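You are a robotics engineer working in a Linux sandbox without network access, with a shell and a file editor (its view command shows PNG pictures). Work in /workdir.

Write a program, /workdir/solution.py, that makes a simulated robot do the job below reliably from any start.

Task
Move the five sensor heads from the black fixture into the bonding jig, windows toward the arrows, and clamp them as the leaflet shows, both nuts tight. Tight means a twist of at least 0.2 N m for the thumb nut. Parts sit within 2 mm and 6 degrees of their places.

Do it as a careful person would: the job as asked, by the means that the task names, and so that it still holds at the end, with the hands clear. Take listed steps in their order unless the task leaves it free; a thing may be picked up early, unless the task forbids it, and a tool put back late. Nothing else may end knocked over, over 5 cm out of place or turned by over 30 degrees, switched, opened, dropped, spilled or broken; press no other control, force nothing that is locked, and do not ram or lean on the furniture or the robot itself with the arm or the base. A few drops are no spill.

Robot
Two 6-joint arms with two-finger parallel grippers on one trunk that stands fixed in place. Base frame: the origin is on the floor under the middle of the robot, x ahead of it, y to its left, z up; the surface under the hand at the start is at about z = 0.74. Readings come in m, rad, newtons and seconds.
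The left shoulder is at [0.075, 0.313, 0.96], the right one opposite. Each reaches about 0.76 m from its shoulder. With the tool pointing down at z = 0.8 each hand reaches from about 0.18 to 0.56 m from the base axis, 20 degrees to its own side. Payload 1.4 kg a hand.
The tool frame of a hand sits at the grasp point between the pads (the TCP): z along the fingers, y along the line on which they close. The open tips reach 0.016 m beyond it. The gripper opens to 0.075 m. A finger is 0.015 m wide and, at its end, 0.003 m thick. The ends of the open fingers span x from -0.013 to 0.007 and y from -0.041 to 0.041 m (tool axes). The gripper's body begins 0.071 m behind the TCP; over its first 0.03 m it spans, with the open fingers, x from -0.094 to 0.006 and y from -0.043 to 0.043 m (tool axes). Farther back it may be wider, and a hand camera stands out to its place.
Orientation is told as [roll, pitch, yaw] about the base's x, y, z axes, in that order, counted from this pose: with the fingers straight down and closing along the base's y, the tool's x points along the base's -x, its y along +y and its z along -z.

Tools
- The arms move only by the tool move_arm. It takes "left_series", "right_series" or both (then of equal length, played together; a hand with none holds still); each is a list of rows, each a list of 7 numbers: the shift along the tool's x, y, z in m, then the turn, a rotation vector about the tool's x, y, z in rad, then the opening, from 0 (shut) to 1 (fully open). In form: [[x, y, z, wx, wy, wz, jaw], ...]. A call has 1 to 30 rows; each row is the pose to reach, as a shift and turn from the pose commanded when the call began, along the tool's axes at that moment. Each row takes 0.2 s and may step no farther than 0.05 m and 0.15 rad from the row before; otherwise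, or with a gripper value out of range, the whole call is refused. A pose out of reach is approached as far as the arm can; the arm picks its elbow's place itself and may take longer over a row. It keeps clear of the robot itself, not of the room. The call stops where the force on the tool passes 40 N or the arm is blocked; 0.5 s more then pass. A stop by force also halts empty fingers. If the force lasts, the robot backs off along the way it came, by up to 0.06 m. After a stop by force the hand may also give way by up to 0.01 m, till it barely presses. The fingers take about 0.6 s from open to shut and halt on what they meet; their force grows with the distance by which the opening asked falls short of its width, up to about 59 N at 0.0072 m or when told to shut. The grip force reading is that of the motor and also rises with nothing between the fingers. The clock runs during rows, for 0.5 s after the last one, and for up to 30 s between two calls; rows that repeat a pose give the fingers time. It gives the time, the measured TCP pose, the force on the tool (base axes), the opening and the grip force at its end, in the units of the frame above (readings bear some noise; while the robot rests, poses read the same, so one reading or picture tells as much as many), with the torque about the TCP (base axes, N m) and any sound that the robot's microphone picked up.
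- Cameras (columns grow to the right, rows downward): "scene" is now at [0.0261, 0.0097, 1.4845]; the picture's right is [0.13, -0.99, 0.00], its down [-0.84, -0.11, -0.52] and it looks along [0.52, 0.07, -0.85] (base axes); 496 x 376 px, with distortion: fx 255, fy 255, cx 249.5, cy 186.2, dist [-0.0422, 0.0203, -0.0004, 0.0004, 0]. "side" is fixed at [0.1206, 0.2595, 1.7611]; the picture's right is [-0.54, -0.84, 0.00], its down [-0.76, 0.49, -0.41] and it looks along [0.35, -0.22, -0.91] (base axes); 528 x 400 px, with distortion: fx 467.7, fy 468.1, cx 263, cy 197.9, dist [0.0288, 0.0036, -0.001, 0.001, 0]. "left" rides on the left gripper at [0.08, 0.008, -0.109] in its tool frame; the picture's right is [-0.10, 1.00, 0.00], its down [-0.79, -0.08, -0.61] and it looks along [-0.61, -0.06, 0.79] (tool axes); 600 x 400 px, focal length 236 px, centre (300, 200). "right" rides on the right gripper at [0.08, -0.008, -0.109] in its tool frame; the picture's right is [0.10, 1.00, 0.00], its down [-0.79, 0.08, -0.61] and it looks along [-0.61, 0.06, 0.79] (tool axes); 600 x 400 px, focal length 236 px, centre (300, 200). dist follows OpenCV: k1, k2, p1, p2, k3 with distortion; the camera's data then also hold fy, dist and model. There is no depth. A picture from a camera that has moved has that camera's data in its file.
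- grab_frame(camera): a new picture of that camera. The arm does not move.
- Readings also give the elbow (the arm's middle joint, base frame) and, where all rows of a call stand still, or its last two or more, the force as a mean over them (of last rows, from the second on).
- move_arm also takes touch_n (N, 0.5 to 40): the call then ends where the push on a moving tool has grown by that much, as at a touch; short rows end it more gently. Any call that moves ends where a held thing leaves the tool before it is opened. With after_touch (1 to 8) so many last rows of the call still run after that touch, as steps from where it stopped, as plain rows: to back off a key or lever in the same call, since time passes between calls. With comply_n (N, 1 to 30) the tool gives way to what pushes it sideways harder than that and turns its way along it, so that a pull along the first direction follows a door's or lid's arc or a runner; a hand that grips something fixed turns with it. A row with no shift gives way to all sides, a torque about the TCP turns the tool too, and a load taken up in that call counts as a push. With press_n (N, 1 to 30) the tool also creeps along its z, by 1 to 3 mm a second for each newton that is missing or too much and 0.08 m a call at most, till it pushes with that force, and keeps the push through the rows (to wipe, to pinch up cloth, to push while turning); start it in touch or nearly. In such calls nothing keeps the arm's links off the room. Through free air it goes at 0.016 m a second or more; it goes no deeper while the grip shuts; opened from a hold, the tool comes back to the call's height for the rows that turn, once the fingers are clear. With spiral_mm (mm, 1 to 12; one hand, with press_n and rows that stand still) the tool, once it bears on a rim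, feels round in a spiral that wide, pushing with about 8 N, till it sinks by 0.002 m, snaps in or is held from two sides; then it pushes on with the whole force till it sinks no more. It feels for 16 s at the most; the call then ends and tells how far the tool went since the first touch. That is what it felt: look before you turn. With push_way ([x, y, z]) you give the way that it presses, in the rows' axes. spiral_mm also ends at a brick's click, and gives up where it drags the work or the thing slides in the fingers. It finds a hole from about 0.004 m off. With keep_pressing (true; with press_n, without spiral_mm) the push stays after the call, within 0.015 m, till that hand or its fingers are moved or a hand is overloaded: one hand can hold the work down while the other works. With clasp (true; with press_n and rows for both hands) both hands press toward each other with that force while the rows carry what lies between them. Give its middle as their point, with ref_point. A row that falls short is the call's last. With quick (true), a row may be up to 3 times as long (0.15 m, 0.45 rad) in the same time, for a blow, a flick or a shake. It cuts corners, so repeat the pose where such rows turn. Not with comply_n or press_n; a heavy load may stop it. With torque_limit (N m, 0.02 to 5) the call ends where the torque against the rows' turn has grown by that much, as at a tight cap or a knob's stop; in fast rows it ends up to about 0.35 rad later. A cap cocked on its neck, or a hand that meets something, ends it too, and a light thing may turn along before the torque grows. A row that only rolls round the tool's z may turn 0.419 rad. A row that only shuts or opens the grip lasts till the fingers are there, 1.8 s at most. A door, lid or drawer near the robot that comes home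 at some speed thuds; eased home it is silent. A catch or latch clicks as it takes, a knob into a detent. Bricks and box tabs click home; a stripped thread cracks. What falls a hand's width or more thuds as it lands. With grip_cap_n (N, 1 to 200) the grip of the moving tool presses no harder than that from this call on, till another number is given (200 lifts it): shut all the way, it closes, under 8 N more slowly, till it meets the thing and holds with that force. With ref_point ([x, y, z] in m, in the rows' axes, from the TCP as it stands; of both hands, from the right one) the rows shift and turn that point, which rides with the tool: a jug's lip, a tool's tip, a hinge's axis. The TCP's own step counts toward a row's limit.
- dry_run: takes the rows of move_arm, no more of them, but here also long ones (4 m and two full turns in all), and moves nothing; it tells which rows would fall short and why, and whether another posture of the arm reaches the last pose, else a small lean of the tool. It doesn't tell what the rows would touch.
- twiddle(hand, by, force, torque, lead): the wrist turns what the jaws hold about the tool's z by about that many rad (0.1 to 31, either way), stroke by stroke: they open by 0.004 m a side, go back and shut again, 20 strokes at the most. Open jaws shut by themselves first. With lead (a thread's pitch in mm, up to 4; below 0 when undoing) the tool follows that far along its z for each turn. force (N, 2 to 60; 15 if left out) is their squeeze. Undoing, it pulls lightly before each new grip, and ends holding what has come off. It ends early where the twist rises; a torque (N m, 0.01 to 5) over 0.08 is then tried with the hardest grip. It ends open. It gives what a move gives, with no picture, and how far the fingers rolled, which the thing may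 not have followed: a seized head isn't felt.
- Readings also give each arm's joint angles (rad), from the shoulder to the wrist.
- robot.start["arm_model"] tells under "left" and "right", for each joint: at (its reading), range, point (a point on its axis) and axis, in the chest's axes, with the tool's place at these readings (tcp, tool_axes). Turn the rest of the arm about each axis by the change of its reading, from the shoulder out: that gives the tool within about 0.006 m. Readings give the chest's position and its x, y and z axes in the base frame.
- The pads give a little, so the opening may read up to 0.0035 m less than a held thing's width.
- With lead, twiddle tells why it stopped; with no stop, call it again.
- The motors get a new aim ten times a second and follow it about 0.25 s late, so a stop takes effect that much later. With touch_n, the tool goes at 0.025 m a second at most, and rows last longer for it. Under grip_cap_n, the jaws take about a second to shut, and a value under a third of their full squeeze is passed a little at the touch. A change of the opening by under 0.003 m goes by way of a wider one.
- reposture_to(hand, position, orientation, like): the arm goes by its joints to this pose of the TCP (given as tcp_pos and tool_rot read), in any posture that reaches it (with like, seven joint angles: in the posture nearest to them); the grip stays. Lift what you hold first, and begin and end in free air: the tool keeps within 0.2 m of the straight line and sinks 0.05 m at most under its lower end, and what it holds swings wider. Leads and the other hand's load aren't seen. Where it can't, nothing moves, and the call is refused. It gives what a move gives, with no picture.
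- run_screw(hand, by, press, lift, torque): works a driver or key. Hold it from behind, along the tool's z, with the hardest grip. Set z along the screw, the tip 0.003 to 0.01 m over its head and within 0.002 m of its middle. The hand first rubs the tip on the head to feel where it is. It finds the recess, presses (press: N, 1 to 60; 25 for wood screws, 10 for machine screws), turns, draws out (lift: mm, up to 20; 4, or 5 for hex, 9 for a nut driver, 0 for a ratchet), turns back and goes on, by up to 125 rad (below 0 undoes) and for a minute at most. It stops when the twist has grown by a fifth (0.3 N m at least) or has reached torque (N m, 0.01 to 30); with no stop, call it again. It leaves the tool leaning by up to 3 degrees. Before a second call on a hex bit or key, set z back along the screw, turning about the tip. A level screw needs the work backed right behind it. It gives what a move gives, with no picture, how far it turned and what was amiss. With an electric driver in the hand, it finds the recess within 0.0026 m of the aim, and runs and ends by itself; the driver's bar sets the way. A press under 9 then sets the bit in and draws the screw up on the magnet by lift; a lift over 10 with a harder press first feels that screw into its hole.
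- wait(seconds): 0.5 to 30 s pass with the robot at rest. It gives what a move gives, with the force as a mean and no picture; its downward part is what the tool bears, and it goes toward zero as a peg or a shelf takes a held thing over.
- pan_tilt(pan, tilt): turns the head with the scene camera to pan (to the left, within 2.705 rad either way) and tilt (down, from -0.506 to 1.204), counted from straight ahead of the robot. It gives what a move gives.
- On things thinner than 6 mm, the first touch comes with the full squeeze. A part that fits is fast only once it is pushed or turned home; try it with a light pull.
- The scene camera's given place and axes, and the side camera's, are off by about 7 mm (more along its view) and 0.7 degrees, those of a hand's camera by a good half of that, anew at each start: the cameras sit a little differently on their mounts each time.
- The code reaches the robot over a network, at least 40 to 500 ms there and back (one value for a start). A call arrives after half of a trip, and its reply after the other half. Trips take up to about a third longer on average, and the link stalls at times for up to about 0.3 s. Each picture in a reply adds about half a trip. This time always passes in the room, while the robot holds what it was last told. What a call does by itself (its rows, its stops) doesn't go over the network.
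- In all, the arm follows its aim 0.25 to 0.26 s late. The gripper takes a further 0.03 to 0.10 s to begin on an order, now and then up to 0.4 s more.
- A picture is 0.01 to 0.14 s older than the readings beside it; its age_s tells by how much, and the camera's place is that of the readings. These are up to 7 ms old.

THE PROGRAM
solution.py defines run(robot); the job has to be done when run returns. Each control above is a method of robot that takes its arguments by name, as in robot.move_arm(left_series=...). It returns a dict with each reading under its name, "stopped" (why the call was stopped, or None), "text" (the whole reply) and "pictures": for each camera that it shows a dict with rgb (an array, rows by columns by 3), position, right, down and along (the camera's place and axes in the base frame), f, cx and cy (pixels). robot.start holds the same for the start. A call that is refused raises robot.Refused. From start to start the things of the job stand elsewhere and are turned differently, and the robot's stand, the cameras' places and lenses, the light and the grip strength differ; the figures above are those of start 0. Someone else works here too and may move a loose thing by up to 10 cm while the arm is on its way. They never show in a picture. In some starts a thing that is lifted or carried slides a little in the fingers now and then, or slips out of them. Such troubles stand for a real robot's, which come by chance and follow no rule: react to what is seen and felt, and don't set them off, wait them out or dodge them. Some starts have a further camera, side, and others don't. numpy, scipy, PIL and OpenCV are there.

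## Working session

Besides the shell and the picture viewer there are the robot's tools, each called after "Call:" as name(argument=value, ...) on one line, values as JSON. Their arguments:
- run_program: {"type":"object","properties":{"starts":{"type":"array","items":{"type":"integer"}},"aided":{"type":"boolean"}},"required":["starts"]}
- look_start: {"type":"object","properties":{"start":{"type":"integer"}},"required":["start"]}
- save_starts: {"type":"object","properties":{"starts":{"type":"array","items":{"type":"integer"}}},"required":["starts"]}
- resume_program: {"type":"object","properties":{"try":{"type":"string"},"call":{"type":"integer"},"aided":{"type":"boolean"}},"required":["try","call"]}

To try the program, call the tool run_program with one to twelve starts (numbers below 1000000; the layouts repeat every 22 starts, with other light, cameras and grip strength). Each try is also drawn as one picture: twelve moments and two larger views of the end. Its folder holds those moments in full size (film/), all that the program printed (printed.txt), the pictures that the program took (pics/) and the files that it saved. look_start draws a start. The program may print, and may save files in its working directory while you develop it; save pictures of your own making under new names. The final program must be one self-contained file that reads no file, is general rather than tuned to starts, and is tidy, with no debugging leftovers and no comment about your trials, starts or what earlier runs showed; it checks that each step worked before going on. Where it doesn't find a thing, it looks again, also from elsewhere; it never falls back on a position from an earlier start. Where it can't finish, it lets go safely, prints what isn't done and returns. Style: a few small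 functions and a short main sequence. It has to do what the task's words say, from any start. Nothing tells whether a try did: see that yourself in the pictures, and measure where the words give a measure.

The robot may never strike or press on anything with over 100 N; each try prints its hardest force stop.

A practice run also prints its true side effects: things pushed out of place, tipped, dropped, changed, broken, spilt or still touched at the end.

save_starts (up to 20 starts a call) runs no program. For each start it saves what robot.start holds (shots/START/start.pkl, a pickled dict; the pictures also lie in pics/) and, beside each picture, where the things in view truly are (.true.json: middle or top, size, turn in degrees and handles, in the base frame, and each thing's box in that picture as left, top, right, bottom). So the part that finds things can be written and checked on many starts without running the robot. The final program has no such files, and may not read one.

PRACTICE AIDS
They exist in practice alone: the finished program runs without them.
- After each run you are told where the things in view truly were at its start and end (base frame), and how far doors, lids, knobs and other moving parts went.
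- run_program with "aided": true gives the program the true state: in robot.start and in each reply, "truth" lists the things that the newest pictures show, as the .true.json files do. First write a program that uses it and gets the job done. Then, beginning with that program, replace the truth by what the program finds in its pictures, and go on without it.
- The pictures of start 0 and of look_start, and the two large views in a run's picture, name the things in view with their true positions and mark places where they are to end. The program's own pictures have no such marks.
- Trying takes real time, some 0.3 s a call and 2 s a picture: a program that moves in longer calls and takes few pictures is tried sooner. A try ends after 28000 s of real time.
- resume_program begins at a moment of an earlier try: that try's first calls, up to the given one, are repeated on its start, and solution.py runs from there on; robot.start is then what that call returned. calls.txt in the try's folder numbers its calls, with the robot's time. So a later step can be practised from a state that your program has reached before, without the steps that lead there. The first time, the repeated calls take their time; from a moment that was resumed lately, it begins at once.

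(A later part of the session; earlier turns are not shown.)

```bash
cd /workdir && cat src/c_arm.py src/d_cal.py
```

```text
# ---------------------------------------------------------------- the arms

LINKS = [(0, 0, 0), (.02, 0, 0), (0, 0, .264), (-.06, 0, .245), (0, 0, .074), (0, 0, 0)]
AXES = np.array([EZ, EY, EY, EY, EX, EZ])
REACH = np.array([.044, 0, .16635])
LOWEST, HIGHEST = np.array([-2, -1.5, .58, -1.52, -1.5, -2.04]), np.array([2, 2, 3, 1.52, 1.5, 2.04])
SHOULDER = np.eye(6)[1]
BIAS = np.array([0, -6, -5, 0, -2, 0]) * 1e-3
FRICTION = np.array([8, 28, 16, 17, 14, 16]) * 1e-3
STICTION = np.array([15, 44, 25, 24, 22, 23]) * 1e-3
FINE = np.array([1.5, 1.5, 1.5, .9, .9, 2]) * 1e-3
PLAY = np.array([2.6, .5, .7, .3, 1.6, 1.3]) * 1e-3
ERRORS = np.r_[[.01, .01, .01, .06, .05, .03], [.03] * 6, spread(1, .7), spread(np.array([15, 15, 3]), np.array([.3, .3, 1.5]))]


def forward(q):
    """The tool's pose at joint angles q, and how it moves (in its own axes) with each joint."""
    T, joints = np.eye(4), []
    for link, axis, angle in zip(LINKS, AXES, q):
        T = T @ pose(link, axis * angle)
        joints.append(np.r_[T[:3, 3], T[:3, :3] @ axis])
    T = T @ pose(REACH)
    places, axes = np.hsplit(np.array(joints), 2)
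    return T, np.hstack([np.cross(axes, T[:3, 3] - places) @ T[:3, :3], axes @ T[:3, :3]]).T


def backward(T):
    """The joint angles of a tool pose, elbow up; out of reach, the arm is stretched toward it."""
    x, y, z = T[:3, 3] - T[:3, :3] @ REACH
    yaw = np.arctan2(y, x)
    M = flat(0, 0, 0, -yaw) @ T
    pitch = np.arctan2(M[0, 2], M[2, 2]) % (2 * np.pi)
    out, up = np.hypot(x, y) - .02 - .074 * np.sin(pitch), z - .074 * np.cos(pitch)
    upper, fore, crook = .264, np.hypot(.06, .245), np.arctan2(.06, .245)
    bend = np.arccos(np.clip((out ** 2 + up ** 2 - upper ** 2 - fore ** 2) / (2 * upper * fore), -1, 1))
    bend = max(bend, LOWEST[2] + .04 - crook)
    shoulder = np.arctan2(out, up) - np.arctan2(fore * np.sin(bend), upper + fore * np.cos(bend))
    elbow = bend + crook
    return np.array([yaw, shoulder, elbow, pitch - shoulder - elbow, -np.arcsin(M[1, 2]), np.arctan2(M[1, 0], M[1, 1])])


def levers(q):
    """How far the weight of the hand hangs out from each joint."""
    T, J = forward(q)
    return -(T[:3, :3] @ (carried(pose((-.03, 0, -.1))) @ J)[:3])[2]


TIP = np.array([7, 0, 15.5]) * MM
FINGER = np.array([(x, y, z) for z, back, thick in ((16, -4, 3), (0, -20, 7), (-22, -45, 15), (-60, -94, 26))
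                   for x in (back, 7) for y in (0, thick)]) * MM
PALM = np.array(list(itertools.product((-94, 7), (-50, 50), (-62, -130)))) * MM
CAMERA = block(30, 30, -26, 2) * MM


def tap(step):
    """How far beyond its friction a joint is tapped to move it by step."""
    return step + np.sqrt(step * .006)


def camera_pose(data):
    axes = Rotation.from_matrix(np.array([data["right"], data["down"], data["along"]]).T)
    return pose(data["position"], axes.as_rotvec())


def fingers(gap):
    return [(FINGER + (0, gap / 2, 0)) * (1, side, 1) for side in (-1, 1)]


class Arm:
    """An arm with its hand camera. It learns from pictures of the jig where its tool truly is."""

    def __init__(self, robot, side):
        self.robot, self.side, self.sign = robot, side, 1 if side == "left" else -1
        self.base = pose((.06, .3 * self.sign, .96))
        self.root, self.errors, self.fix, self.views = self.base, np.zeros(len(ERRORS)), np.eye(4), []
        self.held, self.grip, self.fixed, self.rest, self.drag = None, None, False, None, [.034, .031]
        self.jaw, self.command, self.astray, self.stiction = 1.0, None, True, np.outer((1, 1), STICTION)
        self.read(robot.start)
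        self.mount = inv(self.base @ forward(self.q)[0]) @ camera_pose(robot.start["pictures"][side])

    def read(self, reply):
        """Takes over a reply's readings; the tool's pose adds digits to the joint angles."""
        a = np.array(reply[self.side + "_joint angles"])
        q = np.array([-self.sign * a[0], a[1], a[3], a[4], -self.sign * (a[5] - np.pi / 2), -self.sign * a[6]])
        turn = Rotation.from_euler("xyz", reply[self.side + "_tool_rot"]).as_rotvec()
        T, J = forward(q)
        miss = twist(inv(self.base @ T) @ pose(reply[self.side + "_tcp_pos"], turn) @ downward(0))
        w = np.array([5, 5, 5, 1, 1, 1.])
        self.q = q + np.linalg.lstsq(np.vstack([J * w[:, None], np.eye(6)]), np.r_[w * miss, np.zeros(6)])[0]
        push = 0 if self.command is None else self.command - self.q - BIAS
        self.link = self.q - PLAY * np.clip(push / FRICTION, -1, 1)
        self.gap = reply[self.side + "_finger_gap"]
        self.stopped = reply["stopped"] or ("out of reach" in reply["text"] and "out of reach")

    # where the tool is

    def model(self, link):
        """The tool's true pose, and how it changes with the joints and with the arm's errors."""
        offset, sag, hand, stand = self.errors.reshape(4, 6)
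        lever, X = levers(link), pose(hand[:3], hand[3:])
        T, J = forward(link + offset + sag * lever)
        J = carried(X) @ J
        return self.root @ pose(stand[:3], stand[3:]) @ T @ X, J, np.hstack([J, J * lever, np.eye(6), carried(T @ X)])

    def learn(self, tool):
        """Fits the arm's errors to one more pose at which the tool was seen."""
        if all(np.abs(self.link - link).max() > .05 for link, _ in self.views):
            self.views.append((self.link, tool))
            w = 1 / spread(.7, .2)
            for _ in range(2):
                A, b = [np.diag(1 / ERRORS)], [-self.errors / ERRORS]
                for link, seen in self.views:
                    T, _, change = self.model(link)
                    A.append(change * w[:, None])
                    b.append(twist(inv(T) @ seen) * w)
                self.errors += np.linalg.lstsq(np.vstack(A), np.concatenate(b))[0]

    @property
    def tool(self):
        return self.fix @ self.model(self.link)[0]

    def joints(self, T):
        """The joint angles that put the tool at T."""
        offset, sag, hand, stand = self.errors.reshape(4, 6)
        q = backward(inv(self.fix @ self.root @ pose(stand[:3], stand[3:])) @ T @ inv(pose(hand[:3], hand[3:])))
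        return q - offset - sag * levers(q)

    def room(self, T):
        """How far the joints are from their limits with the tool at T."""
        offset, _, hand, stand = self.errors.reshape(4, 6)
        q = backward(inv(self.root @ pose(stand[:3], stand[3:])) @ T @ pose(-hand[:3], -hand[3:])) - offset * (1, 1, 0, 1, 1, 1)
        return np.minimum(q - LOWEST, HIGHEST - q).min()

    def grab(self):
        return self.robot.grab_frame(camera=self.side)["pictures"][self.side]

    def picture(self, data, bodies=()):
        hand = [solid(apply(self.tool, points)) for points in (*fingers(self.gap), PALM)]
        return Picture(data, self.tool @ self.mount, [*hand, *map(solid, bodies)])

    # moving

    def send(self, commands, jaw=None, hold=2, **options):
        """Commands the joints through a series of angles."""
        self.jaw = self.jaw if jaw is None else float(np.clip(jaw / .075, 0, 1))
        series = [self.command]
        for q in np.clip(commands, LOWEST, HIGHEST):
            step = twist(inv(forward(series[-1])[0]) @ forward(q)[0])
            rows = max(norm(step[:3]) / .046, norm(step[3:]) / .14, np.abs(q - series[-1]).max() / .15)
            series += list(np.linspace(series[-1], q, 2 + int(rows))[1:])
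        series = series[1:] + series[-1:] * hold
        for part in np.array_split(series, 1 + len(series) // 22):
            origin = inv(forward(self.command)[0])
            rows = [[*twist(origin @ forward(q)[0]).tolist(), self.jaw] for q in part]
            self.command = part[-1]
            self.read(self.robot.move_arm(**{self.side + "_series": rows}, **options))
            if self.stopped:
                self.command, self.astray = self.q, True
                raise Trouble(f"the {self.side} arm stopped: {self.stopped}")

    def follow(self, path, **options):
        """Takes the joints through a series of angles, leading each by its friction."""
        way = np.clip(np.diff([self.q, *path], axis=0) / .002, -1, 1)
        self.send(path + BIAS + way * FRICTION, **options)
        self.rest = self.link + BIAS

    def line(self, start, end, step):
        """Joint angles that take the tool from start to end, round the shoulder and turning about the upright."""
        ends = []
        for T in start, end:
            x, y, z = T[:3, 3] - self.root[:3, 3]
            yaw, roll, pitch = Rotation.from_matrix(T[:3, :3] @ downward(0)[:3, :3]).as_euler("ZXY")
            bearing = np.arctan2(y, x)
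            ends.append(np.array([np.hypot(x, y), z, bearing, wrapped(yaw - bearing), roll, -pitch]))
        n = 1 + int((np.abs(ends[1] - ends[0]) * (1, 1, .5, .3, .3, .3)).max() / step)
        return [self.joints(pose(self.root[:3, 3] + (r * np.cos(bearing), r * np.sin(bearing), z)) @
                            downward(bearing + yaw, lean, roll))
                for r, z, bearing, yaw, roll, lean in np.linspace(*ends, n + 1)[1:]]

    def slide(self, T, step=.01, **options):
        self.follow(self.line(self.tool, T, step), **options)

    def travel(self, T, height=.09, **options):
        """Goes to T by way of a height that clears all on the table."""
        stops = [self.tool, *(pose((0, 0, max(0, height - X[2, 3]))) @ X for X in (self.tool, T)), T]
        path = [q for a, b, step in zip(stops, stops[1:], (.02, .035, .012)) for q in self.line(a, b, step)]
        self.follow(path, hold=3, **options)

    def repost(self, T):
        """Goes to a pose of the readings by the joints, which also settles what is commanded."""
        self.command = q = backward(inv(self.base) @ T)
        like = [-self.sign * q[0], q[1], 0, q[2], q[3], np.pi / 2 - self.sign * q[4], -self.sign * q[5]]
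        turn = Rotation.from_matrix((T @ inv(downward(0)))[:3, :3]).as_euler("xyz")
        self.read(self.robot.reposture_to(hand=self.side, position=T[:3, 3].tolist(), orientation=turn.tolist(),
                                          like=list(map(float, like))))
        self.astray = False

    def park(self):
        """Goes out of the scene camera's view."""
        parking = pose((.19, .55 * self.sign, .96)) @ downward(self.sign * 1.0)
        if self.command is not None and norm(self.base @ forward(self.q)[0] - parking) > .2:
            self.travel(self.root @ inv(self.base) @ parking)
        if self.astray:
            self.repost(parking)

    def swing(self, link, height):
        """The joint angles at which the shoulder alone has brought the tool to some height."""
        for _ in range(3):
            T, J, _ = self.model(link)
            link = link + SHOULDER * (height - (self.fix @ T)[2, 3]) / (T[2, :3] @ J[:3, 1])
        return link

    def sink(self, depth):
        """Lowers or lifts the tool slowly by the shoulder alone, which keeps it true to its arc."""
        step = self.swing(self.link, self.tool[2, 3] - depth)[1] - self.link[1]
        leads = np.sign(step) * self.drag[int(step > 0)] + np.linspace(0, step, 2 + int(abs(step) / .007))[1:]
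        self.send(self.rest + leads[:, None] * SHOULDER)
        self.rest[1] = self.link[1] + BIAS[1]

    def relax(self, **options):
        self.rest = self.link + BIAS
        self.send([self.rest], **options)

    def correction(self, goal, tolerance, about):
        """The joint steps after which the shoulder alone takes the tool to goal, by the wrist alone where that
        will do, and by how many tolerances it would miss now. These are for a frame that rides on the tool."""
        T, J, _ = self.model(self.swing(self.link, goal[2, 3]))
        W = carried(about) / tolerance[:, None]
        miss, J = W @ twist(inv(self.fix @ T) @ goal), W @ J
        for moved in (0, 1, 0, 1, 1, 1), (1, 1, 0, 1, 1, 1):
            step = np.linalg.solve((J * moved).T @ (J * moved) + np.eye(6) / .3 ** 2, (J * moved).T @ miss)
            if norm(miss - J @ step) < .75:
                break
        return step * (1 - SHOULDER), norm(miss)

    def nudge(self, step, taps=2):
        """Moves some joints by a small step, in short taps that just break their friction."""
        goal = self.link + step
        for least in (FINE, *[2 * FINE] * (taps - 1)):
            before = self.link
            way = np.sign(goal - before) * (np.abs(goal - before) > least) * (np.abs(step) > FINE)
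            if not way.any():
                break
            miss, side = (goal - before) * way, ((way > 0).astype(int), np.arange(6))
            start = np.where(way, before + BIAS, self.rest)
            self.send(start + way * np.array([self.stiction[side] + tap(miss), miss]), hold=0)
            self.rest = np.where(way, self.link + BIAS, self.rest)
            self.stiction[side] += np.clip(tap(miss) - tap((way * (self.link - before)).clip(0)), -.006, .006) / 2
# ---------------------------------------------------------------- calibration

def viewpoint(arm, target, turn=0.0, lean=.2, distance=.2, above=.12):
    """A tool pose from which the camera sees target beside the fingers, turned from straight out."""
    x, y = np.asarray(target[:2]) - arm.root[:2, 3]
    for turn, lean, distance in np.linspace((turn, lean, distance), (turn / 3, .8, distance + .08), 12):
        T = downward(np.arctan2(y, x) + turn, lean)
        T[:3, 3] = target - apply(T @ arm.mount, np.array([0, -above - .12, 1]) * distance)
        if arm.room(T) > .12:
            break
    return T


def find_fingertips(arm, shots):
    """Corrects the camera's place on the hand by where the open fingers end in its pictures."""
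    grey = np.max([shot["rgb"][140:230, 190:410] for shot in shots], axis=(0, 3)).astype(float)
    tips = []
    for k, half in enumerate(np.hsplit(cv2.resize(grey, None, fx=4, fy=4, interpolation=cv2.INTER_CUBIC), 2)):
        level = .45 * np.percentile(half[:60], 25) + .55 * np.percentile(half[-60:], 10)
        labels = cv2.connectedComponents((half < level).astype(np.uint8))[1]
        v, u = np.nonzero(labels == np.bincount(labels[-1])[1:].argmax() + 1)
        tips.append(((u[v < v.min() + 8].mean() + .5) / 4 + 189.5 + 110 * k, v.min() / 4 + 139.5))
    rays = np.c_[(np.array(tips) - (shots[0]["cx"], shots[0]["cy"])) / shots[0]["f"], (1, 1)] @ arm.mount[:3, :3].T
    depths = np.linalg.lstsq((rays * [[-1], [1]]).T, (arm.gap + 4 * MM) * EY)[0]
    arm.mount[:3, 3] = TIP - depths @ rays / 2


def calibrate(arm):
    """Looks at the jig from several sides, to learn where the fingers and the camera truly are."""
    tour = []
    for turn, lean, distance in ((-.4, .3, .26), (-.9, .2, .2), (-.4, .6, .2), (0, .15, .19), (.5, .5, .21), (1.1, .3, .2)):
        arm.travel(viewpoint(arm, np.zeros(3), -arm.sign * turn, lean, distance), jaw=.075)
        tour.append((arm.link, arm.grab()))
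    find_fingertips(arm, [shot for _, shot in tour])
    for arm.link, shot in tour:
        picture, fits = arm.picture(shot), []
        for a, b in itertools.product(range(-2, 3) if len(arm.views) < 2 else (-.5, 0, .5), repeat=2):
            guess = picture.camera @ pose(turn=(a * .05, b * .05, 0)) @ inv(picture.camera)
            fits.append(picture.fit(JIG_EDGES, guess, spread(20, 6), (12, 12, 8, 4, 2, 1.5)))
        jig, matched = max(fits, key=lambda fit: fit[1].sum())
        if matched.mean() > .65:
            arm.learn(inv(jig) @ arm.tool)
    if len(arm.views) < 4:
        raise Trouble(f"the {arm.side} camera does not find the jig")
```

```bash
cd /workdir && cat src/e_survey.py src/f_plan.py
```

```text
# ---------------------------------------------------------------- finding things on the table

CELL = 2 * MM


class Thing:
    """A part, the pose it was last seen in, and how far off that may be."""

    def __init__(self, kind, T, rough=True):
        self.kind, self.pose, self.rough = kind, T, rough

    def body(self):
        length, width, height = self.kind.size
        if self.kind is NUT or (self.rough and self.kind is not BAR):
            radius = (length if self.kind is NUT else np.hypot(length, width)) / 2 + self.rough * 2 * MM
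            return apply(self.pose, [(x, y, z) for x, y in circle(radius, n=12) for z in (0, height)])
        return apply(self.pose, block(length + self.rough * 6 * MM, width + self.rough * 6 * MM, 0, height))


class TopView:
    """A picture laid flat on the table, and how much warmer, greener and lighter than the table each place is."""

    def __init__(self, picture):
        self.picture = picture
        x, y = np.meshgrid(np.arange(-.32, .36, CELL), np.arange(-.72, .66, CELL), indexing="ij")
        self.places = np.dstack([x, y, 0 * x])
        px, self.shown = picture.project(self.places)
        for planes in picture.screens:
            self.shown[self.shown] = ~hidden(planes, picture.camera[:3, 3], self.places[self.shown], 6 * MM)
        shade = np.log(picture.colours(px) + 12)
        middle = shade[self.shown & (np.abs(x) < .2) & (np.abs(y) < .45)]
        shade = shade - np.median(middle[middle @ BLUER >= np.percentile(middle @ BLUER, 40)], 0)
        self.warm, self.green, self.light = (cv2.blur(shade @ tint, (2, 2)) for tint in (-BLUER, GREENER, BRIGHTER))
        self.grey = (self.warm > .15) & (self.warm < .55) & (np.abs(self.green) < .07) & (self.light > -.55)

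    def patches(self, mask, height, closing=1, opening=3):
        """The pose, length, width and cells of each patch of a mask, taken to lie at some height."""
        mask = (mask & self.shown).astype(np.uint8)
        for operation, size in (cv2.MORPH_CLOSE, closing), (cv2.MORPH_OPEN, opening):
            mask = cv2.morphologyEx(mask, operation, np.ones((size, size)))
        count, labels = cv2.connectedComponents(mask)
        for cells in (labels == k for k in range(1, count)):
            (x, y), sides, angle = cv2.minAreaRect(self.raised(self.places[cells], height)[:, :2].astype(np.float32))
            yield flat(x, y, height, (angle + 90 * (sides[0] < sides[1])) * DEG), max(sides), min(sides), cells

    def raised(self, places, height):
        eye = self.picture.camera[:3, 3]
        return eye + (places - eye) * (height - eye[2]) / (places[..., 2:] - eye[2])

    def oblongs(self, mask, height, length, width):
        """The poses of the patches that have about this size, the likeliest first."""
        found = [(abs(np.log(a / length)) + abs(np.log(b / width)), T) for T, a, b, _ in self.patches(mask, height, 5, 5)]
        return [T for miss, T in sorted(found, key=lambda item: item[0]) if miss < .6]


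def find_jig(picture):
    """The jig's pose: a grey plate of the right size whose edges fit, with its blue arrows toward -x."""
    view = TopView(picture)
    for T in view.oblongs(view.grey, 0, .27, .096):
        ways = [T @ pose(turn=turn * EZ) for turn in (np.pi / 2, -np.pi / 2)]
        arrows = np.array([[(x, y, 0) for x in (-28, -25, -22)] for y in POCKETS]) * MM
        T = max(ways, key=lambda T: (np.log(picture.colours(picture.project(apply(T, arrows))[0]) + 12) @ BLUER).max(1).sum())
        doubt = spread(np.array([10, 10, 3]), np.array([.3, .3, 3]))
        jig, matched = max((picture.fit(JIG_EDGES, T @ flat(x, 0, 0), doubt, (5, 5, 3, 2, 1.5)) for x in (-.005, 0, .005)),
                           key=lambda fit: fit[1].sum())
        if matched.mean() > .5:
            return jig
    return None


def find_leaflet(view):
    """The body of the leaflet's stand, from the near edge of its big white face."""
    for _, length, width, cells in view.patches(view.grey & (view.light > -.25) & (view.places[..., 0] > .05), TABLE, 5, 9):
        if .3 < length < .8 and np.abs(view.places[cells][:, 1]).min() < .3:
            outline = view.raised(view.places[cells], TABLE)[:, :2]
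            ring = outline[ConvexHull(outline).vertices]
            a, b = max(zip(ring, np.roll(ring, -1, 0)), key=lambda side: side[0][1] - side[1][1])
            T = flat(*(a + b) / 2, TABLE, np.arctan2(b[0] - a[0], a[1] - b[1]))
            across = apply(inv(T), np.c_[outline, 0 * outline[:, 0]])
            ends = across[across[:, 0] < .015, 1]
            return [apply(T, [(x, y, z) for x, z in ((0, 0), (.19, 0), (.09, .27)) for y in (ends.min(), ends.max())])]
    return []


class Scenery:
    """The fixture, the tray and the leaflet: what the hands must clear and what parts may lie on."""

    def __init__(self, view):
        self.leaflet = find_leaflet(view)
        self.blocks, self.trays = list(JIG_BLOCKS), []
        for T in view.oblongs((view.light < -.7) & (view.green < .25), 14 * MM, .21, .085)[:1]:
            guesses = [flat(*T[:2, 3], 0, heading(T) + np.pi / 2) @ flat(x, y, 0) for x in (-.005, .005) for y in (-.01, 0, .01)]
            doubt = spread(np.array([10, 10, .3]), np.array([.3, .3, 3]))
            T = max((view.picture.fit(FIXTURE_EDGES, T, doubt, (5, 3, 2, 1.5)) for T in guesses), key=lambda fit: fit[1].sum())[0]
            self.fixture = T
            self.blocks += [apply(T, corners) for corners in FIXTURE_BLOCKS]
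        self.rims = []
        for T in view.oblongs((view.warm > .25) & (view.green < -.055), TABLE + 6 * MM, .25, .14)[:1]:
            self.tray = T
            self.blocks.append(apply(T, block(250, 140, -6, -2) * MM))
            self.rims += [apply(T, (block(250, 6, -6, 2) + (0, y, 0)) * MM) for y in (-69, 69)]
            self.rims += [apply(T, (block(6, 140, -6, 2) + (x, 0, 0)) * MM) for x in (-124, 124)]
        self.tops = [(corners[:, 2].max(), solid(corners)) for corners in self.blocks]

    def level(self, x, y):
        """The height of what a part at this place lies on."""
        return max([TABLE, *(top for top, planes in self.tops if outside(planes, np.array([x, y, top - MM])) < 0)])

    def rest(self, view, kind, T):
        """The pose of a part that a patch at T shows, on whatever lies under it."""
        for level in sorted({TABLE, *(top for top, _ in self.tops)}, reverse=True):
            x, y, _ = view.raised(T[:3, 3], level + .6 * kind.size[2])
            if self.level(x, y) >= level:
                return flat(x, y, level, heading(T))

    def parts(self, view):
        """The parts that a top view shows."""
        found = []
        for T, length, width, cells in view.patches(view.warm > .7, 0):
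            brass = np.median(view.green[cells] / view.warm[cells] - .15 * (view.warm[cells] - 1)) > .095
            found += [(NUT if brass else PAD, T)] * (.01 < length < .08)
        found += [(BAR, T) for T, length, _, _ in view.patches(view.green > .28, 0, 5) if length > .12]
        colourful = cv2.dilate(((view.warm > .7) | (view.green > .28)).astype(np.uint8), np.ones((9, 9))) > 0
        found += [(HEAD, T) for T, length, width, cells in view.patches(view.grey & ~colourful, 0)
                  if length < .034 and width > .009 and view.light[cells].std() > .06]
        eye = view.picture.camera[:3, 3]
        return [Thing(kind, self.rest(view, kind, T)) for kind, T in found
                if not any(hidden(solid(body), eye, T[None, :3, 3], 3 * MM)[0] for body in self.leaflet)]
# ---------------------------------------------------------------- choosing grips

PINCH = np.array([3, 0, 13]) * MM


def dots(corners, step):
    """Points along all lines between some corners."""
    return np.vstack([np.linspace(a, b, 2 + int(norm(b - a) / step)) for a, b in itertools.combinations(corners, 2)])


FINGER_DOTS = np.vstack([dots(FINGER[k:k + 8], step * MM) for k, step in ((0, 4), (4, 7), (8, 14))])
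PALM_DOTS, CAMERA_DOTS = dots(PALM, .03), dots(CAMERA, .015)


class Grip:
    """A way to hold a part: the tool's pose in the part's frame as it shuts, and once the part has settled
    between the fingers; the width held, and how awkward that is."""

    def __init__(self, kind, yaw, lean, roll, along):
        across = abs(np.sin(yaw)) > .5
        self.kind, self.yaw, self.lean, self.roll, self.along = kind, yaw, lean, roll, along
        self.width = kind.size[0 if across else 1]
        self.cost = (lean / DEG - 18) ** 2 / 200 + (roll / DEG) ** 2 / 60 + across + abs(along) / .04
        self.take, self.keep = downward(yaw, lean, roll), downward(yaw, lean)
        for T in self.take, self.keep:
            T[:3, 3] = along * EX - apply(T, PINCH)
            T[2, 3] += kind.grip_height - apply(T, np.vstack(fingers(self.width)))[:, 2].min()

    def opening(self, arm, T):
        """An opening with which the fingers pass the part as the shoulder's arc brings them down to T."""
        ray = T[:3, 3] - arm.root[:3, 3]
        slant = abs(ray[2] * (ray[:2] @ T[:2, 1]) / (ray[:2] @ ray[:2]))
        return self.width + 9 * MM + 2 * slant * (self.kind.size[2] - self.kind.grip_height)


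def grips(kind):
    yaws = {HEAD: (0, 90, 180, 270), PAD: (0, 90)}.get(kind, (0,))
    rolls, alongs = (range(-24, 25, 8), np.arange(-4, 5) * .018) if kind is BAR else ((-8, 0, 8), (0,))
    return sorted((Grip(kind, yaw * DEG, lean * DEG, roll * DEG, along) for yaw in yaws for lean in range(5, 56, 5)
                   for roll in rolls for along in alongs), key=lambda grip: grip.cost)


GRIPS = {kind: grips(kind) for kind in (HEAD, PAD, BAR, NUT)}


def clearance(arm, T, opening, solids):
    """How near the hand at T comes to the table or to some bodies."""
    points = [(FINGER_DOTS + (0, opening / 2, 0)) * (1, side, 1) for side in (-1, 1)]
    points = apply(T, np.vstack([*points, PALM_DOTS, apply(arm.mount, CAMERA_DOTS)]))
    return min(points[:, 2].min() - TABLE, *(outside(planes, points).min() for planes in solids))


def easiest(arm, grip, poses, tool, solids, limit):
    """Of some poses of a part, that in which a hand holds it most easily, with the cost; costs over limit do not count."""
    best, radial = (limit, None), []
    for T in poses:
        room, (x, y) = arm.room(T @ tool), T[:2, 3] - arm.root[:2, 3]
        turned = wrapped(heading(T) + grip.yaw - np.arctan2(y, x))
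        radial += [(3 * max(0, 1 - room / .3) ** 2 + turned ** 2 / 8, T)] * int(room > .07)
    for cost, T in sorted(radial, key=lambda item: item[0]):
        if cost < best[0]:
            clear = clearance(arm, T @ tool, grip.opening(arm, T @ tool), solids)
            cost += 2 * max(0, 1 - clear / (2 * MM)) if clear > .5 * MM else np.inf
            best = min(best, (cost, T), key=lambda item: item[0])
    return best


class Move:
    """The cheapest way to take a part from where it lies to one of some poses in one go."""

    def __init__(self, arms, kind, source, targets, solids, steepest=np.inf, limit=20.0):
        self.cost, self.arm = limit, None
        sources, targets = kind.alike(source), [T for target in targets for T in kind.alike(target)]
        for grip, arm in itertools.product(GRIPS[kind], arms):
            if grip.cost < self.cost and grip.lean <= steepest:
                take, source = easiest(arm, grip, sources, grip.take, solids, self.cost - grip.cost)
                if source is not None:
                    keep, target = easiest(arm, grip, targets, grip.keep, solids, self.cost - grip.cost - take)
                    if target is not None:
                        self.cost, self.arm, self.grip = grip.cost + take + keep, arm, grip
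                        self.source, self.target = source, target


def free_spots(bench, thing):
    """Poses on the table before the jig in which a part lies well clear of all else, the handiest first."""
    solids, outline = bench.solids(thing), dots(thing.kind.corners, .01)
    yaws = {HEAD: range(0, 360, 45), PAD: range(0, 180, 45), BAR: (70, 90, 110), NUT: (0,)}[thing.kind]
    middle = np.mean([arm.root[:2, 3] for arm in bench.arms], 0) + (.32, 0)
    places = sorted(itertools.product(np.arange(-.1, -.23, -.03), np.arange(-.24, .25, .04)), key=lambda xy: norm(xy - middle))
    for x, y in places:
        poses = [flat(x, y, TABLE, yaw * DEG) for yaw in yaws]
        yield from (T for T in poses if min(outside(planes, apply(T, outline)).min() for planes in solids) > .022)


def plan(bench, thing, seat):
    """A part's next move: to its seat, or to a free spot from which that is much easier."""
    kind, solids = thing.kind, bench.solids(thing)
    best = Move(bench.arms, kind, thing.pose, [seat], solids, 35 * DEG)
    total = best.cost - 1.5
    for spot in itertools.islice(free_spots(bench, thing), 16):
        if total < 1.5:
            break
        then = Move(bench.arms, kind, spot, [seat], solids, 35 * DEG, total)
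        first = Move(bench.arms, kind, thing.pose, [spot], solids, limit=2 * (total - then.cost))
        if then.arm and first.arm:
            best, total = first, then.cost + first.cost / 2
    if not best.arm:
        raise Trouble(f"no hand can take the {kind.name} where it lies")
    return best
```

```bash
cd /workdir && cat src/g_bench.py src/h_handle.py src/i_main.py; cat lg.py lp.py lq.py dv.py
```

```text
# ---------------------------------------------------------------- the bench

class Bench:
    """The two arms and all that is known about the table."""

    def __init__(self, robot):
        self.robot, self.placed, self.loose = robot, [], []
        self.arms = [Arm(robot, side) for side in ("left", "right")]
        self.park()
        for pan, tilt in (0, 1.0), (0, .85), (.3, 1.0), (-.3, 1.0):
            robot.pan_tilt(pan=pan, tilt=tilt)
            shot = robot.grab_frame(camera="scene")["pictures"]["scene"]
            jig = find_jig(Picture(shot, inv(flat(.5, 0, .74 - TABLE)) @ camera_pose(shot)))
            if jig is not None:
                break
        else:
            raise Trouble("the jig is not to be seen")
        world = inv(flat(.5, 0, .74 - TABLE) @ jig)
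        self.camera = world @ camera_pose(shot)
        self.scenery = Scenery(TopView(Picture(shot, self.camera)))
        for arm in self.arms:
            arm.root = flat(*(world @ flat(0, 0, .74 - TABLE))[:2, 3], TABLE - .74, heading(world)) @ arm.base
            calibrate(arm)
            arm.park()

    def park(self, but=None):
        for arm in self.arms:
            if arm is not but:
                arm.park()

    def survey(self):
        """Finds the loose parts with the scene camera."""
        self.park()
        view = TopView(Picture(self.robot.grab_frame(camera="scene")["pictures"]["scene"], self.camera))
        self.loose = [thing for thing in self.scenery.parts(view) if not self.in_jig(thing)]
        note('survey', loose=[(t.kind.name, t.pose) for t in self.loose])

    def in_jig(self, thing):
        eye = self.camera[:3, 3]
        middle = apply(thing.pose, thing.kind.size * EZ * .6)
        return any(hidden(solid(other.body()), eye, middle[None], 2 * MM)[0] for other in self.placed)

    def solids(self, but):
        scenery = self.scenery
        things = [thing.body() for thing in self.placed + self.loose if thing is not but]
        return [solid(body) for body in scenery.blocks + scenery.rims + scenery.leaflet + things]

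    def look(self, arm, at=None):
        """A picture by a hand's camera, of some thing; where it shows the jig, that tells where the tool is."""
        arm.fix, shot = np.eye(4), arm.grab()
        others = [thing.body() for thing in self.placed if thing is not at]
        fixture = self.scenery.blocks[len(JIG_BLOCKS):][:1]
        held = [apply(arm.tool @ arm.hold, arm.held.kind.corners)] if arm.held else []
        jig, matched = arm.picture(shot, others + held + fixture).fit(JIG_EDGES, np.eye(4), spread(1.5, .5), about=arm.tool)
        arm.fixed = matched.mean() > .6 and matched.sum() > 60
        if arm.fixed:
            tool = inv(jig) @ arm.tool
            if matched.sum() > 200:
                arm.learn(tool)
            arm.fix = tool @ inv(arm.tool)
        note('look', side=arm.side, tool=arm.tool, cam=arm.tool @ arm.mount, gap=arm.gap, fixed=arm.fixed, share=matched.mean(), count=matched.sum())
        return arm.picture(shot, others)
# ---------------------------------------------------------------- picking and placing

def locate(picture, thing, span, turns=(0,)):
    """Finds a part in a hand's picture, near where it lay; tells the share of its edges that fit."""
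    doubt = spread(np.array([5, 5, .02]), np.array([.05, .05, 10]))
    guesses = picture.search(thing.kind.edges, [thing.pose @ pose(turn=turn * EZ) for turn in turns], span)
    fits = [picture.fit(thing.kind.edges, T, doubt, (3, 2, 1.5, 1.5)) for T in guesses[:4]]
    T, matched = max(fits, key=lambda fit: fit[1].mean(), default=(None, np.zeros(1)))
    note('locate', kind=thing.kind.name, T=T, before=thing.pose, share=matched.mean(), cam=picture.camera)
    if matched.mean() > .5:
        thing.pose, thing.rough = T, False
    return matched.mean()


def inspect(bench, thing):
    """Takes a close look at a part and its neighbours."""
    arm = min(bench.arms, key=lambda arm: norm(arm.root[:2, 3] - thing.pose[:2, 3]))
    place = thing.pose[:3, 3].copy()
    arm.travel(viewpoint(arm, place, 0, .1, .19, .2), jaw=.075)
    picture = bench.look(arm, thing)
    near = [other for other in bench.loose if other is thing or norm(other.pose[:3, 3] - place) < .045]
    for other in near:
        turns = np.arange(-2, 3) * 2 if other.kind is BAR else np.arange(0, 360 / len(other.kind.turns), 15)
        locate(picture, other, .016, turns * DEG)
    if thing.rough:
        raise Trouble(f"the {thing.kind.name} is not where it was")
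    shift = pose((place - thing.pose[:3, 3]) * (not arm.fixed))
    for other in near:
        other.pose = other.pose if other.rough else shift @ other.pose


def line_up(arm, aim, tolerance, rounds=8):
    """Nudges a hand until its shoulder alone can lower it to the pose that aim tells after each look."""
    for k in range(rounds):
        goal, about = aim()
        step, off = arm.correction(goal, tolerance, about)
        note('line', off=off, step=step, height=arm.tool[2, 3] - goal[2, 3])
        if off < 1 + .15 * k:
            return goal
        arm.nudge(step)
    raise Trouble(f"the {arm.side} hand does not come to its aim")


def above(arm, T, height):
    """The pose from which the shoulder alone lowers the tool by height to T."""
    return arm.fix @ arm.model(arm.swing(arm.joints(T), T[2, 3] + height))[0]


def pick(bench, thing, move):
    """Takes a part up and learns how it sits in the hand."""
    def aim():
        if locate(bench.look(arm, thing), thing, .012) < .5:
            raise Trouble(f"the {kind.name} is not where it was")
        if kind is NUT:
            thing.pose = flat(*thing.pose[:3, 3], heading(arm.tool @ inv(grip.take)))
        return thing.pose @ grip.take, pose(PINCH)

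    arm, grip, kind, thing.pose = move.arm, move.grip, thing.kind, move.source
    bench.park(but=arm)
    rise = kind.size[2] - kind.grip_height + 8 * MM
    arm.travel(above(arm, thing.pose @ grip.take, rise), jaw=grip.opening(arm, thing.pose @ grip.take))
    for _ in range(4):
        goal = line_up(arm, aim, spread(np.array([1.2, 1, 1.2]), np.array([3, 4, 2.5])))
        arm.sink(arm.tool[2, 3] - goal[2, 3])
        high = -aim()[0][2, 3] + arm.tool[2, 3]
        note('depth', high=high, miss=tw(inv(arm.tool) @ thing.pose @ grip.take))
        arm.drag[1] += np.clip(high, -2 * MM, 2 * MM)
        if (-1.5 if kind is HEAD else -4) * MM < high < 1.7 * MM:
            break
        arm.sink(-rise + high)
    else:
        raise Trouble(f"the fingers do not come down beside the {kind.name}")
    arm.relax(jaw=grip.width - kind.squeeze, hold=4)
    note('shut', gap=arm.gap, force=arm.robot.last[arm.side + '_finger_force'])
    if not -2.5 * MM < arm.gap - grip.width < 1 * MM:
        raise Trouble(f"the fingers did not shut on the {kind.name}")
    slip = twist(inv(thing.pose @ grip.take) @ arm.tool)
    thing.pose = pose(slip[1] * arm.tool[:3, 1] * (1, 1, 0)) @ thing.pose
    if locate(bench.look(arm, thing), thing, .003) < .5:
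        raise Trouble(f"the {kind.name} is not to be seen between the fingers")
    miss = twist(inv(arm.tool @ pose(PINCH)) @ thing.pose @ grip.take @ pose(PINCH))
    arm.held, arm.grip = thing, grip
    arm.hold = pose(PINCH) @ pose(miss[:3], miss[4] * EY) @ pose(-PINCH) @ inv(grip.keep)
    note('held', miss=miss / spread(1, 1), fixed=arm.fixed)
    arm.sink(-.014)


def in_hand(arm, picture):
    """Where the held part is. A picture hardly tells its distance, so that is kept."""
    kind, T = arm.held.kind, arm.tool @ arm.hold
    middle = apply(T, kind.size * EZ / 2)
    ray = (middle - picture.camera[:3, 3]) / norm(middle - picture.camera[:3, 3])
    side = np.cross(arm.tool[:3, 1], ray) / norm(np.cross(arm.tool[:3, 1], ray))
    about = inv(T) @ pose(middle, Rotation.from_matrix(np.c_[side, np.cross(ray, side), ray]).as_rotvec())
    seen, matched = picture.fit(kind.edges, T, spread(np.array([2, 1, .02]), np.array([.5, .7, .5])), (4, 2, 1.5, 1.5), about)
    note('inhand', kind=kind.name, T=seen, before=T, share=matched.mean(), cam=picture.camera, moved=tw(inv(T) @ seen))
    if matched.mean() < .5:
        raise Trouble(f"the {kind.name} is not to be seen between the fingers")
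    return seen, ray


def release(arm):
    arm.relax(jaw=arm.grip.opening(arm, arm.tool), hold=4)
    arm.held = None
    arm.sink(-.016)


def lower(bench, arm, T, tolerance, beyond):
    """Lines the held part up with T and lowers it to there, and lightly on; tells where it has come to rest."""
    def aim():
        seen = in_hand(arm, bench.look(arm))[0]
        return T @ inv(seen) @ arm.tool, inv(arm.tool) @ seen

    goal = line_up(arm, aim, tolerance)
    arm.sink(arm.tool[2, 3] - goal[2, 3] + beyond + 5 * MM)
    return in_hand(arm, bench.look(arm))


def put_down(bench, arm, T):
    """Sets the held part down on the table."""
    arm.travel(above(arm, T @ inv(arm.hold), .014))
    lower(bench, arm, T, spread(8, 6), 0)
    release(arm)


def insert(bench, arm, seat):
    """Sets the held part on the rim of its seat, which tells how it sits in the hand, and then into the seat."""
    kind = arm.held.kind
    entry = pose(kind.entry * EZ) @ seat
    beside = pose(4 * MM * EY) @ entry
    arm.travel(above(arm, beside @ inv(arm.hold), .012))
    T, ray = lower(bench, arm, beside, spread(np.array([2, 1, 1]), 3), 0)
    high = apply(T, kind.corners)[:, 2].min() - entry[2, 3]
    note('gauge', high=high, miss=tw(inv(beside) @ T))
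    arm.hold = inv(arm.tool) @ pose(-ray * high / ray[2]) @ T
    for _ in range(4):
        arm.sink(-.010)
        T = lower(bench, arm, entry, spread(np.array([.35, .35, 1]), np.array([3, 3, 1])), kind.entry)[0]
        high = apply(T, kind.corners)[:, 2].min() - seat[2, 3]
        note('contact', high=high, miss=tw(inv(seat) @ T))
        if high < kind.entry * .4 and norm(T[:2, 3] - seat[:2, 3]) < 2 * MM:
            arm.held.pose = T
            return release(arm)
    raise Trouble(f"the {kind.name} does not go into its seat")
# ---------------------------------------------------------------- the job

def load(bench, kind, seat):
    for _ in range(5):
        try:
            bench.survey()
            things = [thing for thing in bench.loose if thing.kind is kind]
            thing = min(things, key=lambda thing: norm(thing.pose[:2, 3] - seat[:2, 3] - (-.1, 0)))
            inspect(bench, thing)
            t0 = _time.process_time()
            move = plan(bench, thing, seat)
            final = move.target[2, 3] > 0
            note('plan', what=kind.name, at=thing.pose, arm=move.arm.side, grip='y%.0f l%.0f r%.0f a%.0f' % (move.grip.yaw / DEG, move.grip.lean / DEG, move.grip.roll / DEG, move.grip.along * 1000), to=move.target, cost=move.cost, t=_time.process_time() - t0)
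            pick(bench, thing, move)
            if not final:
                put_down(bench, move.arm, move.target)
                continue
            insert(bench, move.arm, move.target)
            bench.placed.append(thing)
            return
        except Trouble as trouble:
            print('TROUBLE', Spy.n, trouble)
            for arm in bench.arms:
                if arm.jaw < 1 and arm.tool[2, 3] < .1:
                    arm.held = None
                    arm.relax(jaw=arm.gap + .01, hold=4)
                    arm.slide(pose((0, 0, .04)) @ arm.tool)
    raise Trouble("gave up")


def run(robot):
    bench = Bench(robot)
    for y in POCKETS:
        load(bench, HEAD, flat(0, y * MM, 4 * MM))
    for y in POCKETS:
        load(bench, PAD, flat(0, y * MM, 10.6 * MM))
    bench.park()
import sys
exec(open('dv.py').read())
L=load(sys.argv[1]); a,b=int(sys.argv[2]),int(sys.argv[3]); tags=sys.argv[4].split(',') if len(sys.argv)>4 else None
def f(v,k=''):
    if isinstance(v,np.ndarray):
        if v.shape==(4,4): return str(tw(v).round(1)) if k not in('tool',) else str((v[:3,3]*1000).round(1))
        return str((v*(1000 if k in('step',) else 1)).round(1))
    if isinstance(v,(float,np.floating)): return '%.2f'%(v*(1000 if k in('high','height','gap') else 1))
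    return str(v)
for l in L:
    if a<=l['n']<=b and l['tag'] not in('call','start','survey') and (tags is None or l['tag'] in tags):
        print(l['n'],l['tag'],' '.join(f'{k}={f(v,k)}' for k,v in l.items() if k not in('n','tag','shot','cam','before','kind','side')))
import sys
exec(open('dv.py').read())
L=load(sys.argv[1]); ns=[int(x) for x in sys.argv[2].split(',')]; K={k.name:k for k in(HEAD,PAD,NUT,BAR)}
box=eval(sys.argv[3]) if len(sys.argv)>3 else (90,64); sc=int(sys.argv[4]) if len(sys.argv)>4 else 5; ims=[]
for n in ns:
    ls=[l for l in L if l['n']==n and l['tag'] in('inhand','locate')]; lk=[l for l in L if l['n']==n and l['tag']=='look']
    if not ls: print('none',n); continue
    l=ls[-1]; hand=[solid(apply(lk[-1]['tool'],p)) for p in(*fingers(lk[-1]['gap']),PALM)]
    p=Picture(l['shot'],l['cam'],hand); T=l['T'] if l['T'] is not None else l['before']
    fin=np.vstack([dots(f[:8],.002) for f in fingers(lk[-1]['gap'])])[:0]
    tips=np.array([apply(lk[-1]['tool'],(7*MM,s*(lk[-1]['gap']/2+y),15.5*MM)) for s in(-1,1) for y in(0,.003)])
    ims.append(label(overlay(p,[(JIG_EDGES,np.eye(4)),(tips,np.eye(4)),(K[l['kind']].edges,T)],sc,box,gamma=.8),str(n)))
mont(ims,'tmp/a.png',max(1,1500//(box[0]*sc)))
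import sys
exec(open('dv.py').read())
L=load(sys.argv[1]); a,b=int(sys.argv[2]),int(sys.argv[3])
for l in L:
    if a<=l['n']<=b and l['tag']=='call' and l['name']!='grab_frame':
        s=[k for k in l['args'] if k.endswith('_series')]; side=s[0][:-7] if s else l['args'].get('hand','left')
        r=l['r']; j=np.array(r[side+'_joint angles'])[[0,1,3,4,5,6]]
        print(l['n'],side[0],len(l['args'][s[0]]) if s else l['name'],(j*1000).round().astype(int),(np.array(r[side+'_tcp_pos'])*1000).round(1),np.array(r[side+'_force']).round(1),'gap %.1f'%(r[side+'_finger_gap']*1000),(r['stopped'] or '')[:70])
import sys,pickle,time,glob,os; sys.path.insert(0,'/workdir')
from mont import mont
for f in sorted(glob.glob('/workdir/src/*.py')): exec(compile(open(f).read(),f,'exec'))
np.set_printoptions(precision=2,suppress=True,linewidth=200)
def camT(pic):
    R=np.array([pic['right'],pic['down'],pic['along']]).T
    u,_,v=np.linalg.svd(R); T=np.eye(4); T[:3,:3]=u@v; T[:3,3]=pic['position']; return T
def tw(T): return twist(T)/spread(1,1)
def overlay(pic,items,s=3,box=None,margin=MM,gamma=1):
    im=cv2.resize((255*(pic.rgb[...,::-1]/255)**gamma).astype(np.uint8),None,fx=s,fy=s,interpolation=cv2.INTER_CUBIC)
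    allp=[]
    for (E,T),col in zip(items,itertools.cycle([(0,0,255),(0,255,0),(255,0,255),(0,255,255)])):
        X=pic.showing(E,T,margin)[:,:3] if E.shape[1]>3 else E
        if len(X)==0: continue
        px=pic.project(apply(T,X))[0]; allp.append(px)
        for p in (px+.5)*s-.5:
            if np.abs(p).max()<9000: cv2.circle(im,(int(p[0]*16),int(p[1]*16)),14,col,-1,cv2.LINE_AA,4)
    if box:
        c=(allp[-1].min(0)+allp[-1].max(0))/2*s if allp else np.array([300,200])*s
        im=cv2.getRectSubPix(im,(box[0]*s,box[1]*s),(float(round(c[0]))+.5,float(round(c[1]))+.5))
    return im
def label(im,t): cv2.putText(im,t,(5,18),0,.55,(0,0,255),2); return im

def load(run):
    LOG=pickle.load(open(f'/workdir/runs/{run}/log.pkl','rb')); last={}
    for l in LOG:
        if l['tag']=='call' and l['name']=='grab_frame': 
            last=l['r']['pictures'][l['args']['camera']]
            if last['rgb'].ndim<3: last['rgb']=cv2.imdecode(last['rgb'],1)
        elif l['tag']!='call': l['shot']=last
    return LOG
def crop(rgb,c,w,h,s,gamma=1):
    im=cv2.getRectSubPix(np.ascontiguousarray(rgb[...,::-1]).astype(np.uint8),(w,h),(float(round(c[0]))-.5,float(round(c[1]))-.5))
    return (255*(cv2.resize(im,None,fx=s,fy=s,interpolation=cv2.INTER_CUBIC)/255.)**gamma).astype(np.uint8)

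def note(*a,**k): pass
```

```bash
cd /workdir && ls runs | tail -12; ls runs/017_start7 runs/017_start7/film; ls start0/pics; cat start0/pics/000_scene.true.json 2>/dev/null | head -c 3000; ls shots | head -50
```

```text
014_start41
014_start42
014_start43
015_start0
015_start5
016_start0
016_start5
016_start7
017_start0
017_start15
017_start5
017_start7
runs/017_start7:
calls.txt
film
film.png
log.pkl
pics
printed.txt
solution.py

runs/017_start7/film:
00_0s.png
01_45s.png
02_88s.png
03_131s.png
04_186s.png
05_248s.png
06_302s.png
07_385s.png
08_533s.png
09_633s.png
10_734s.png
11_840s.png
000_left.json
000_left.png
000_right.json
000_right.png
000_scene.json
000_scene.png
000_side.json
000_side.png
0
1
10
11
12
13
14
15
16
17
18
19
2
20
21
3
4
5
6
7
8
9
```

View /workdir/start0/pics/000_side.png

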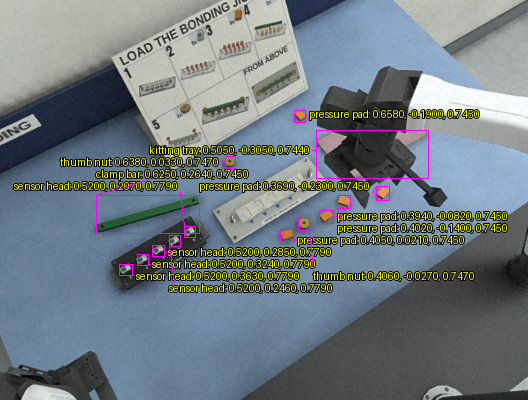

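```bash
cd /workdir && tail -5 runs/017_start7/calls.txt | cut -c1-200; python3 lg.py 017_start7 0 600 plan,gauge,contact,depth | cut -c1-200; cat runs/017_start7/printed.txt
```

```text
500 827.8 s grab_frame
501 829.8 s move_arm
502 832.0 s move_arm
503 836.0 s move_arm
504 840.0 s move_arm
38 plan what=sensor head at=[ 19.8 207.5  22.2   0.   -0.  -90.1] arm=left grip=y0 l20 r0 a0 to=[-100.   40.  -12.    0.    0.    0.] cost=0.29 t=0.21
45 depth high=0.73 miss=[ 2.7 -0.4 -0.2 -0.7  0.2 -2.8]
61 plan what=sensor head at=[-100.1   36.6  -12.    -0.     0.     0.9] arm=right grip=y0 l20 r0 a0 to=[  0. -72.   4.   0.   0.   0.] cost=0.09 t=0.03
68 depth high=-0.32 miss=[ 0.5 -0.4 -0.5  0.8 -0.2 -0.5]
77 gauge high=-0.37 miss=[ 0.2  0.1 -0.1  0.7  0.8 -0. ]
84 contact high=-0.33 miss=[-0.6 -0.1  0.  -0.5  1.6  0. ]
92 plan what=sensor head at=[ 19.7 246.4  22.2  -0.   -0.  -89.9] arm=left grip=y0 l30 r0 a0 to=[  0. -36.   4.   0.   0.   0.] cost=1.73 t=0.09
99 depth high=-2.66 miss=[ 1.4  0.7 -3.8  0.2 -0.1 -0.2]
106 depth high=0.03 miss=[ 4.8 -0.7 -2.7 -0.3  0.  -1.2]
117 gauge high=-0.38 miss=[-1.2  0.7 -0.2 -0.1  0.9 -0.1]
127 contact high=-0.33 miss=[-0.2  0.6  0.  -1.4  1.1  0. ]
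135 plan what=sensor head at=[ 19.7 285.6  22.2  -0.   -0.  -90.2] arm=left grip=y0 l25 r0 a0 to=[0. 0. 4. 0. 0. 0.] cost=0.58 t=0.04
145 depth high=0.91 miss=[ 3.   0.1 -0.4 -0.5 -0.3 -0.8]
158 gauge high=-0.26 miss=[ 0.3  0.  -0.2  0.9  0.   0.3]
165 contact high=-0.50 miss=[-0.3  0.1 -0.3 -0.   1.  -0. ]
173 plan what=sensor head at=[ 19.8 324.7  22.2  -0.    0.  -90.2] arm=left grip=y0 l20 r0 a0 to=[ 0. 36.  4.  0.  0.  0.] cost=0.36 t=0.03
182 depth high=-1.02 miss=[ 0.5  0.1 -1.2 -0.1 -0.4  0.2]
192 gauge high=-0.50 miss=[-0.  -0.5 -0.3  0.1  0.9  0. ]
204 contact high=-1.07 miss=[ 0.4 -0.  -0.7 -0.8  1.7  0.1]
211 plan what=sensor head at=[ 21.9 364.4  22.2  -0.    0.  -90.6] arm=left grip=y0 l20 r0 a0 to=[ 0. 72.  4.  0.  0.  0.] cost=0.38 t=0.04
228 depth high=0.32 miss=[-0.3  0.4  0.4 -1.7 -0.3 -3.2]
239 gauge high=-0.91 miss=[-0.5  0.4 -0.8  0.6  0.4  0.2]
251 contact high=1.74 miss=[-0.1 -0.2  1.9 -0.6  0.4  0.1]
255 contact high=1.18 miss=[ 0.5 -0.5  1.3 -0.6  0.2  0.1]
262 contact high=1.23 miss=[ 0.4 -0.4  1.3 -0.6  0.2  0.1]
266 contact high=0.58 miss=[ 0.9 -0.5  0.7 -0.6  0.   0.1]
274 plan what=pressure pad at=[ -66.4  -59.6  -12.     0.    -0.  -136.3] arm=right grip=y0 l20 r-8 a0 to=[  0.  -72.   10.6   0.    0.    0. ] cost=2.25 t=0.15
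281 depth high=0.48 miss=[-0.8  0.2  0.8  0.4 -0.4 -0.5]
291 gauge high=0.89 miss=[ 0.7  0.4  0.9  0.2 -0.1 -0.1]
301 contact high=1.40 miss=[-0.1 -0.4  1.7 -1.1  0.6  0. ]
308 contact high=1.76 miss=[-0.3 -0.2  2.  -0.9  0.5 -0.1]
323 contact high=-1.33 miss=[ 0.1 -0.5 -1.2 -0.7  0.  -0.4]
331 plan what=pressure pad at=[-118.4  -25.3  -12.     0.     0.   115.6] arm=right grip=y0 l20 r0 a0 to=[  0.  -36.   10.6   0.    0.    0. ] cost=0.30 t=0.03
338 depth high=-1.07 miss=[-0.6 -0.6 -0.9 -0.1 -1.2  0.6]
349 gauge high=-1.20 miss=[-0.7 -0.9 -1.  -0.5 -0.7 -0.1]
356 contact high=3.33 miss=[ 0.2  0.1  3.8 -1.4 -1.   0.1]
360 contact high=3.19 miss=[ 0.5  0.2  3.7 -1.3 -1.2  0.1]
367 contact high=-0.66 miss=[-1.4 -0.6 -0.3 -1.6 -0.6  0.2]
375 plan what=pressure pad at=[ 116.8 -133.2  -12.     0.    -0.    47. ] arm=right grip=y0 l25 r0 a0 to=[ 0.   0.  10.6  0.   0.   0. ] cost=0.34 t=0.02
379 depth high=4.62 miss=[ 2.   0.9  4.2 -1.3 -0.3 -0.5]
383 depth high=1.10 miss=[ 1.   0.4  0.7 -0.6 -0.6  0.1]
394 gauge high=-0.74 miss=[ 0.7  0.2 -0.5  0.3 -0.7 -0.1]
406 contact high=-0.74 miss=[-1.4 -0.7 -0.5 -1.  -0.5 -0.1]
414 plan what=pressure pad at=[  98.4 -208.5  -12.    -0.    -0.    23.9] arm=right grip=y0 l20 r0 a0 to=[ 0.  36.  10.6  0.   0.   0. ] cost=0.07 t=0.02
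424 depth high=0.39 miss=[ 1.   0.1  0.  -0.1  0.1  0.1]
434 gauge high=-2.07 miss=[ 0.2  0.3 -1.7 -1.1 -1.1  0.1]
447 contact high=3.41 miss=[ 0.2  0.5  3.6 -0.6 -0.3 -0. ]
453 contact high=-0.41 miss=[-1.3 -0.5 -0.2 -0.8  0.1 -0. ]
460 plan what=pressure pad at=[-212.5 -363.5  -12.    -0.    -0.    41.6] arm=right grip=y0 l20 r0 a0 to=[ 0.  72.  10.6  0.   0.   0. ] cost=0.24 t=0.03
468 depth high=9.98 miss=[ 6.4 10.3  7.7 -2.2  0.5  1.8]
475 depth high=-0.30 miss=[-1.2 -1.2  0.1 -0.1 -0.3 -1.1]
485 gauge high=-2.88 miss=[-0.6  0.2 -2.7 -0.2 -0.6  0.2]
500 contact high=-1.10 miss=[-1.2 -0.5 -0.4 -1.5 -2.1  0. ]
```

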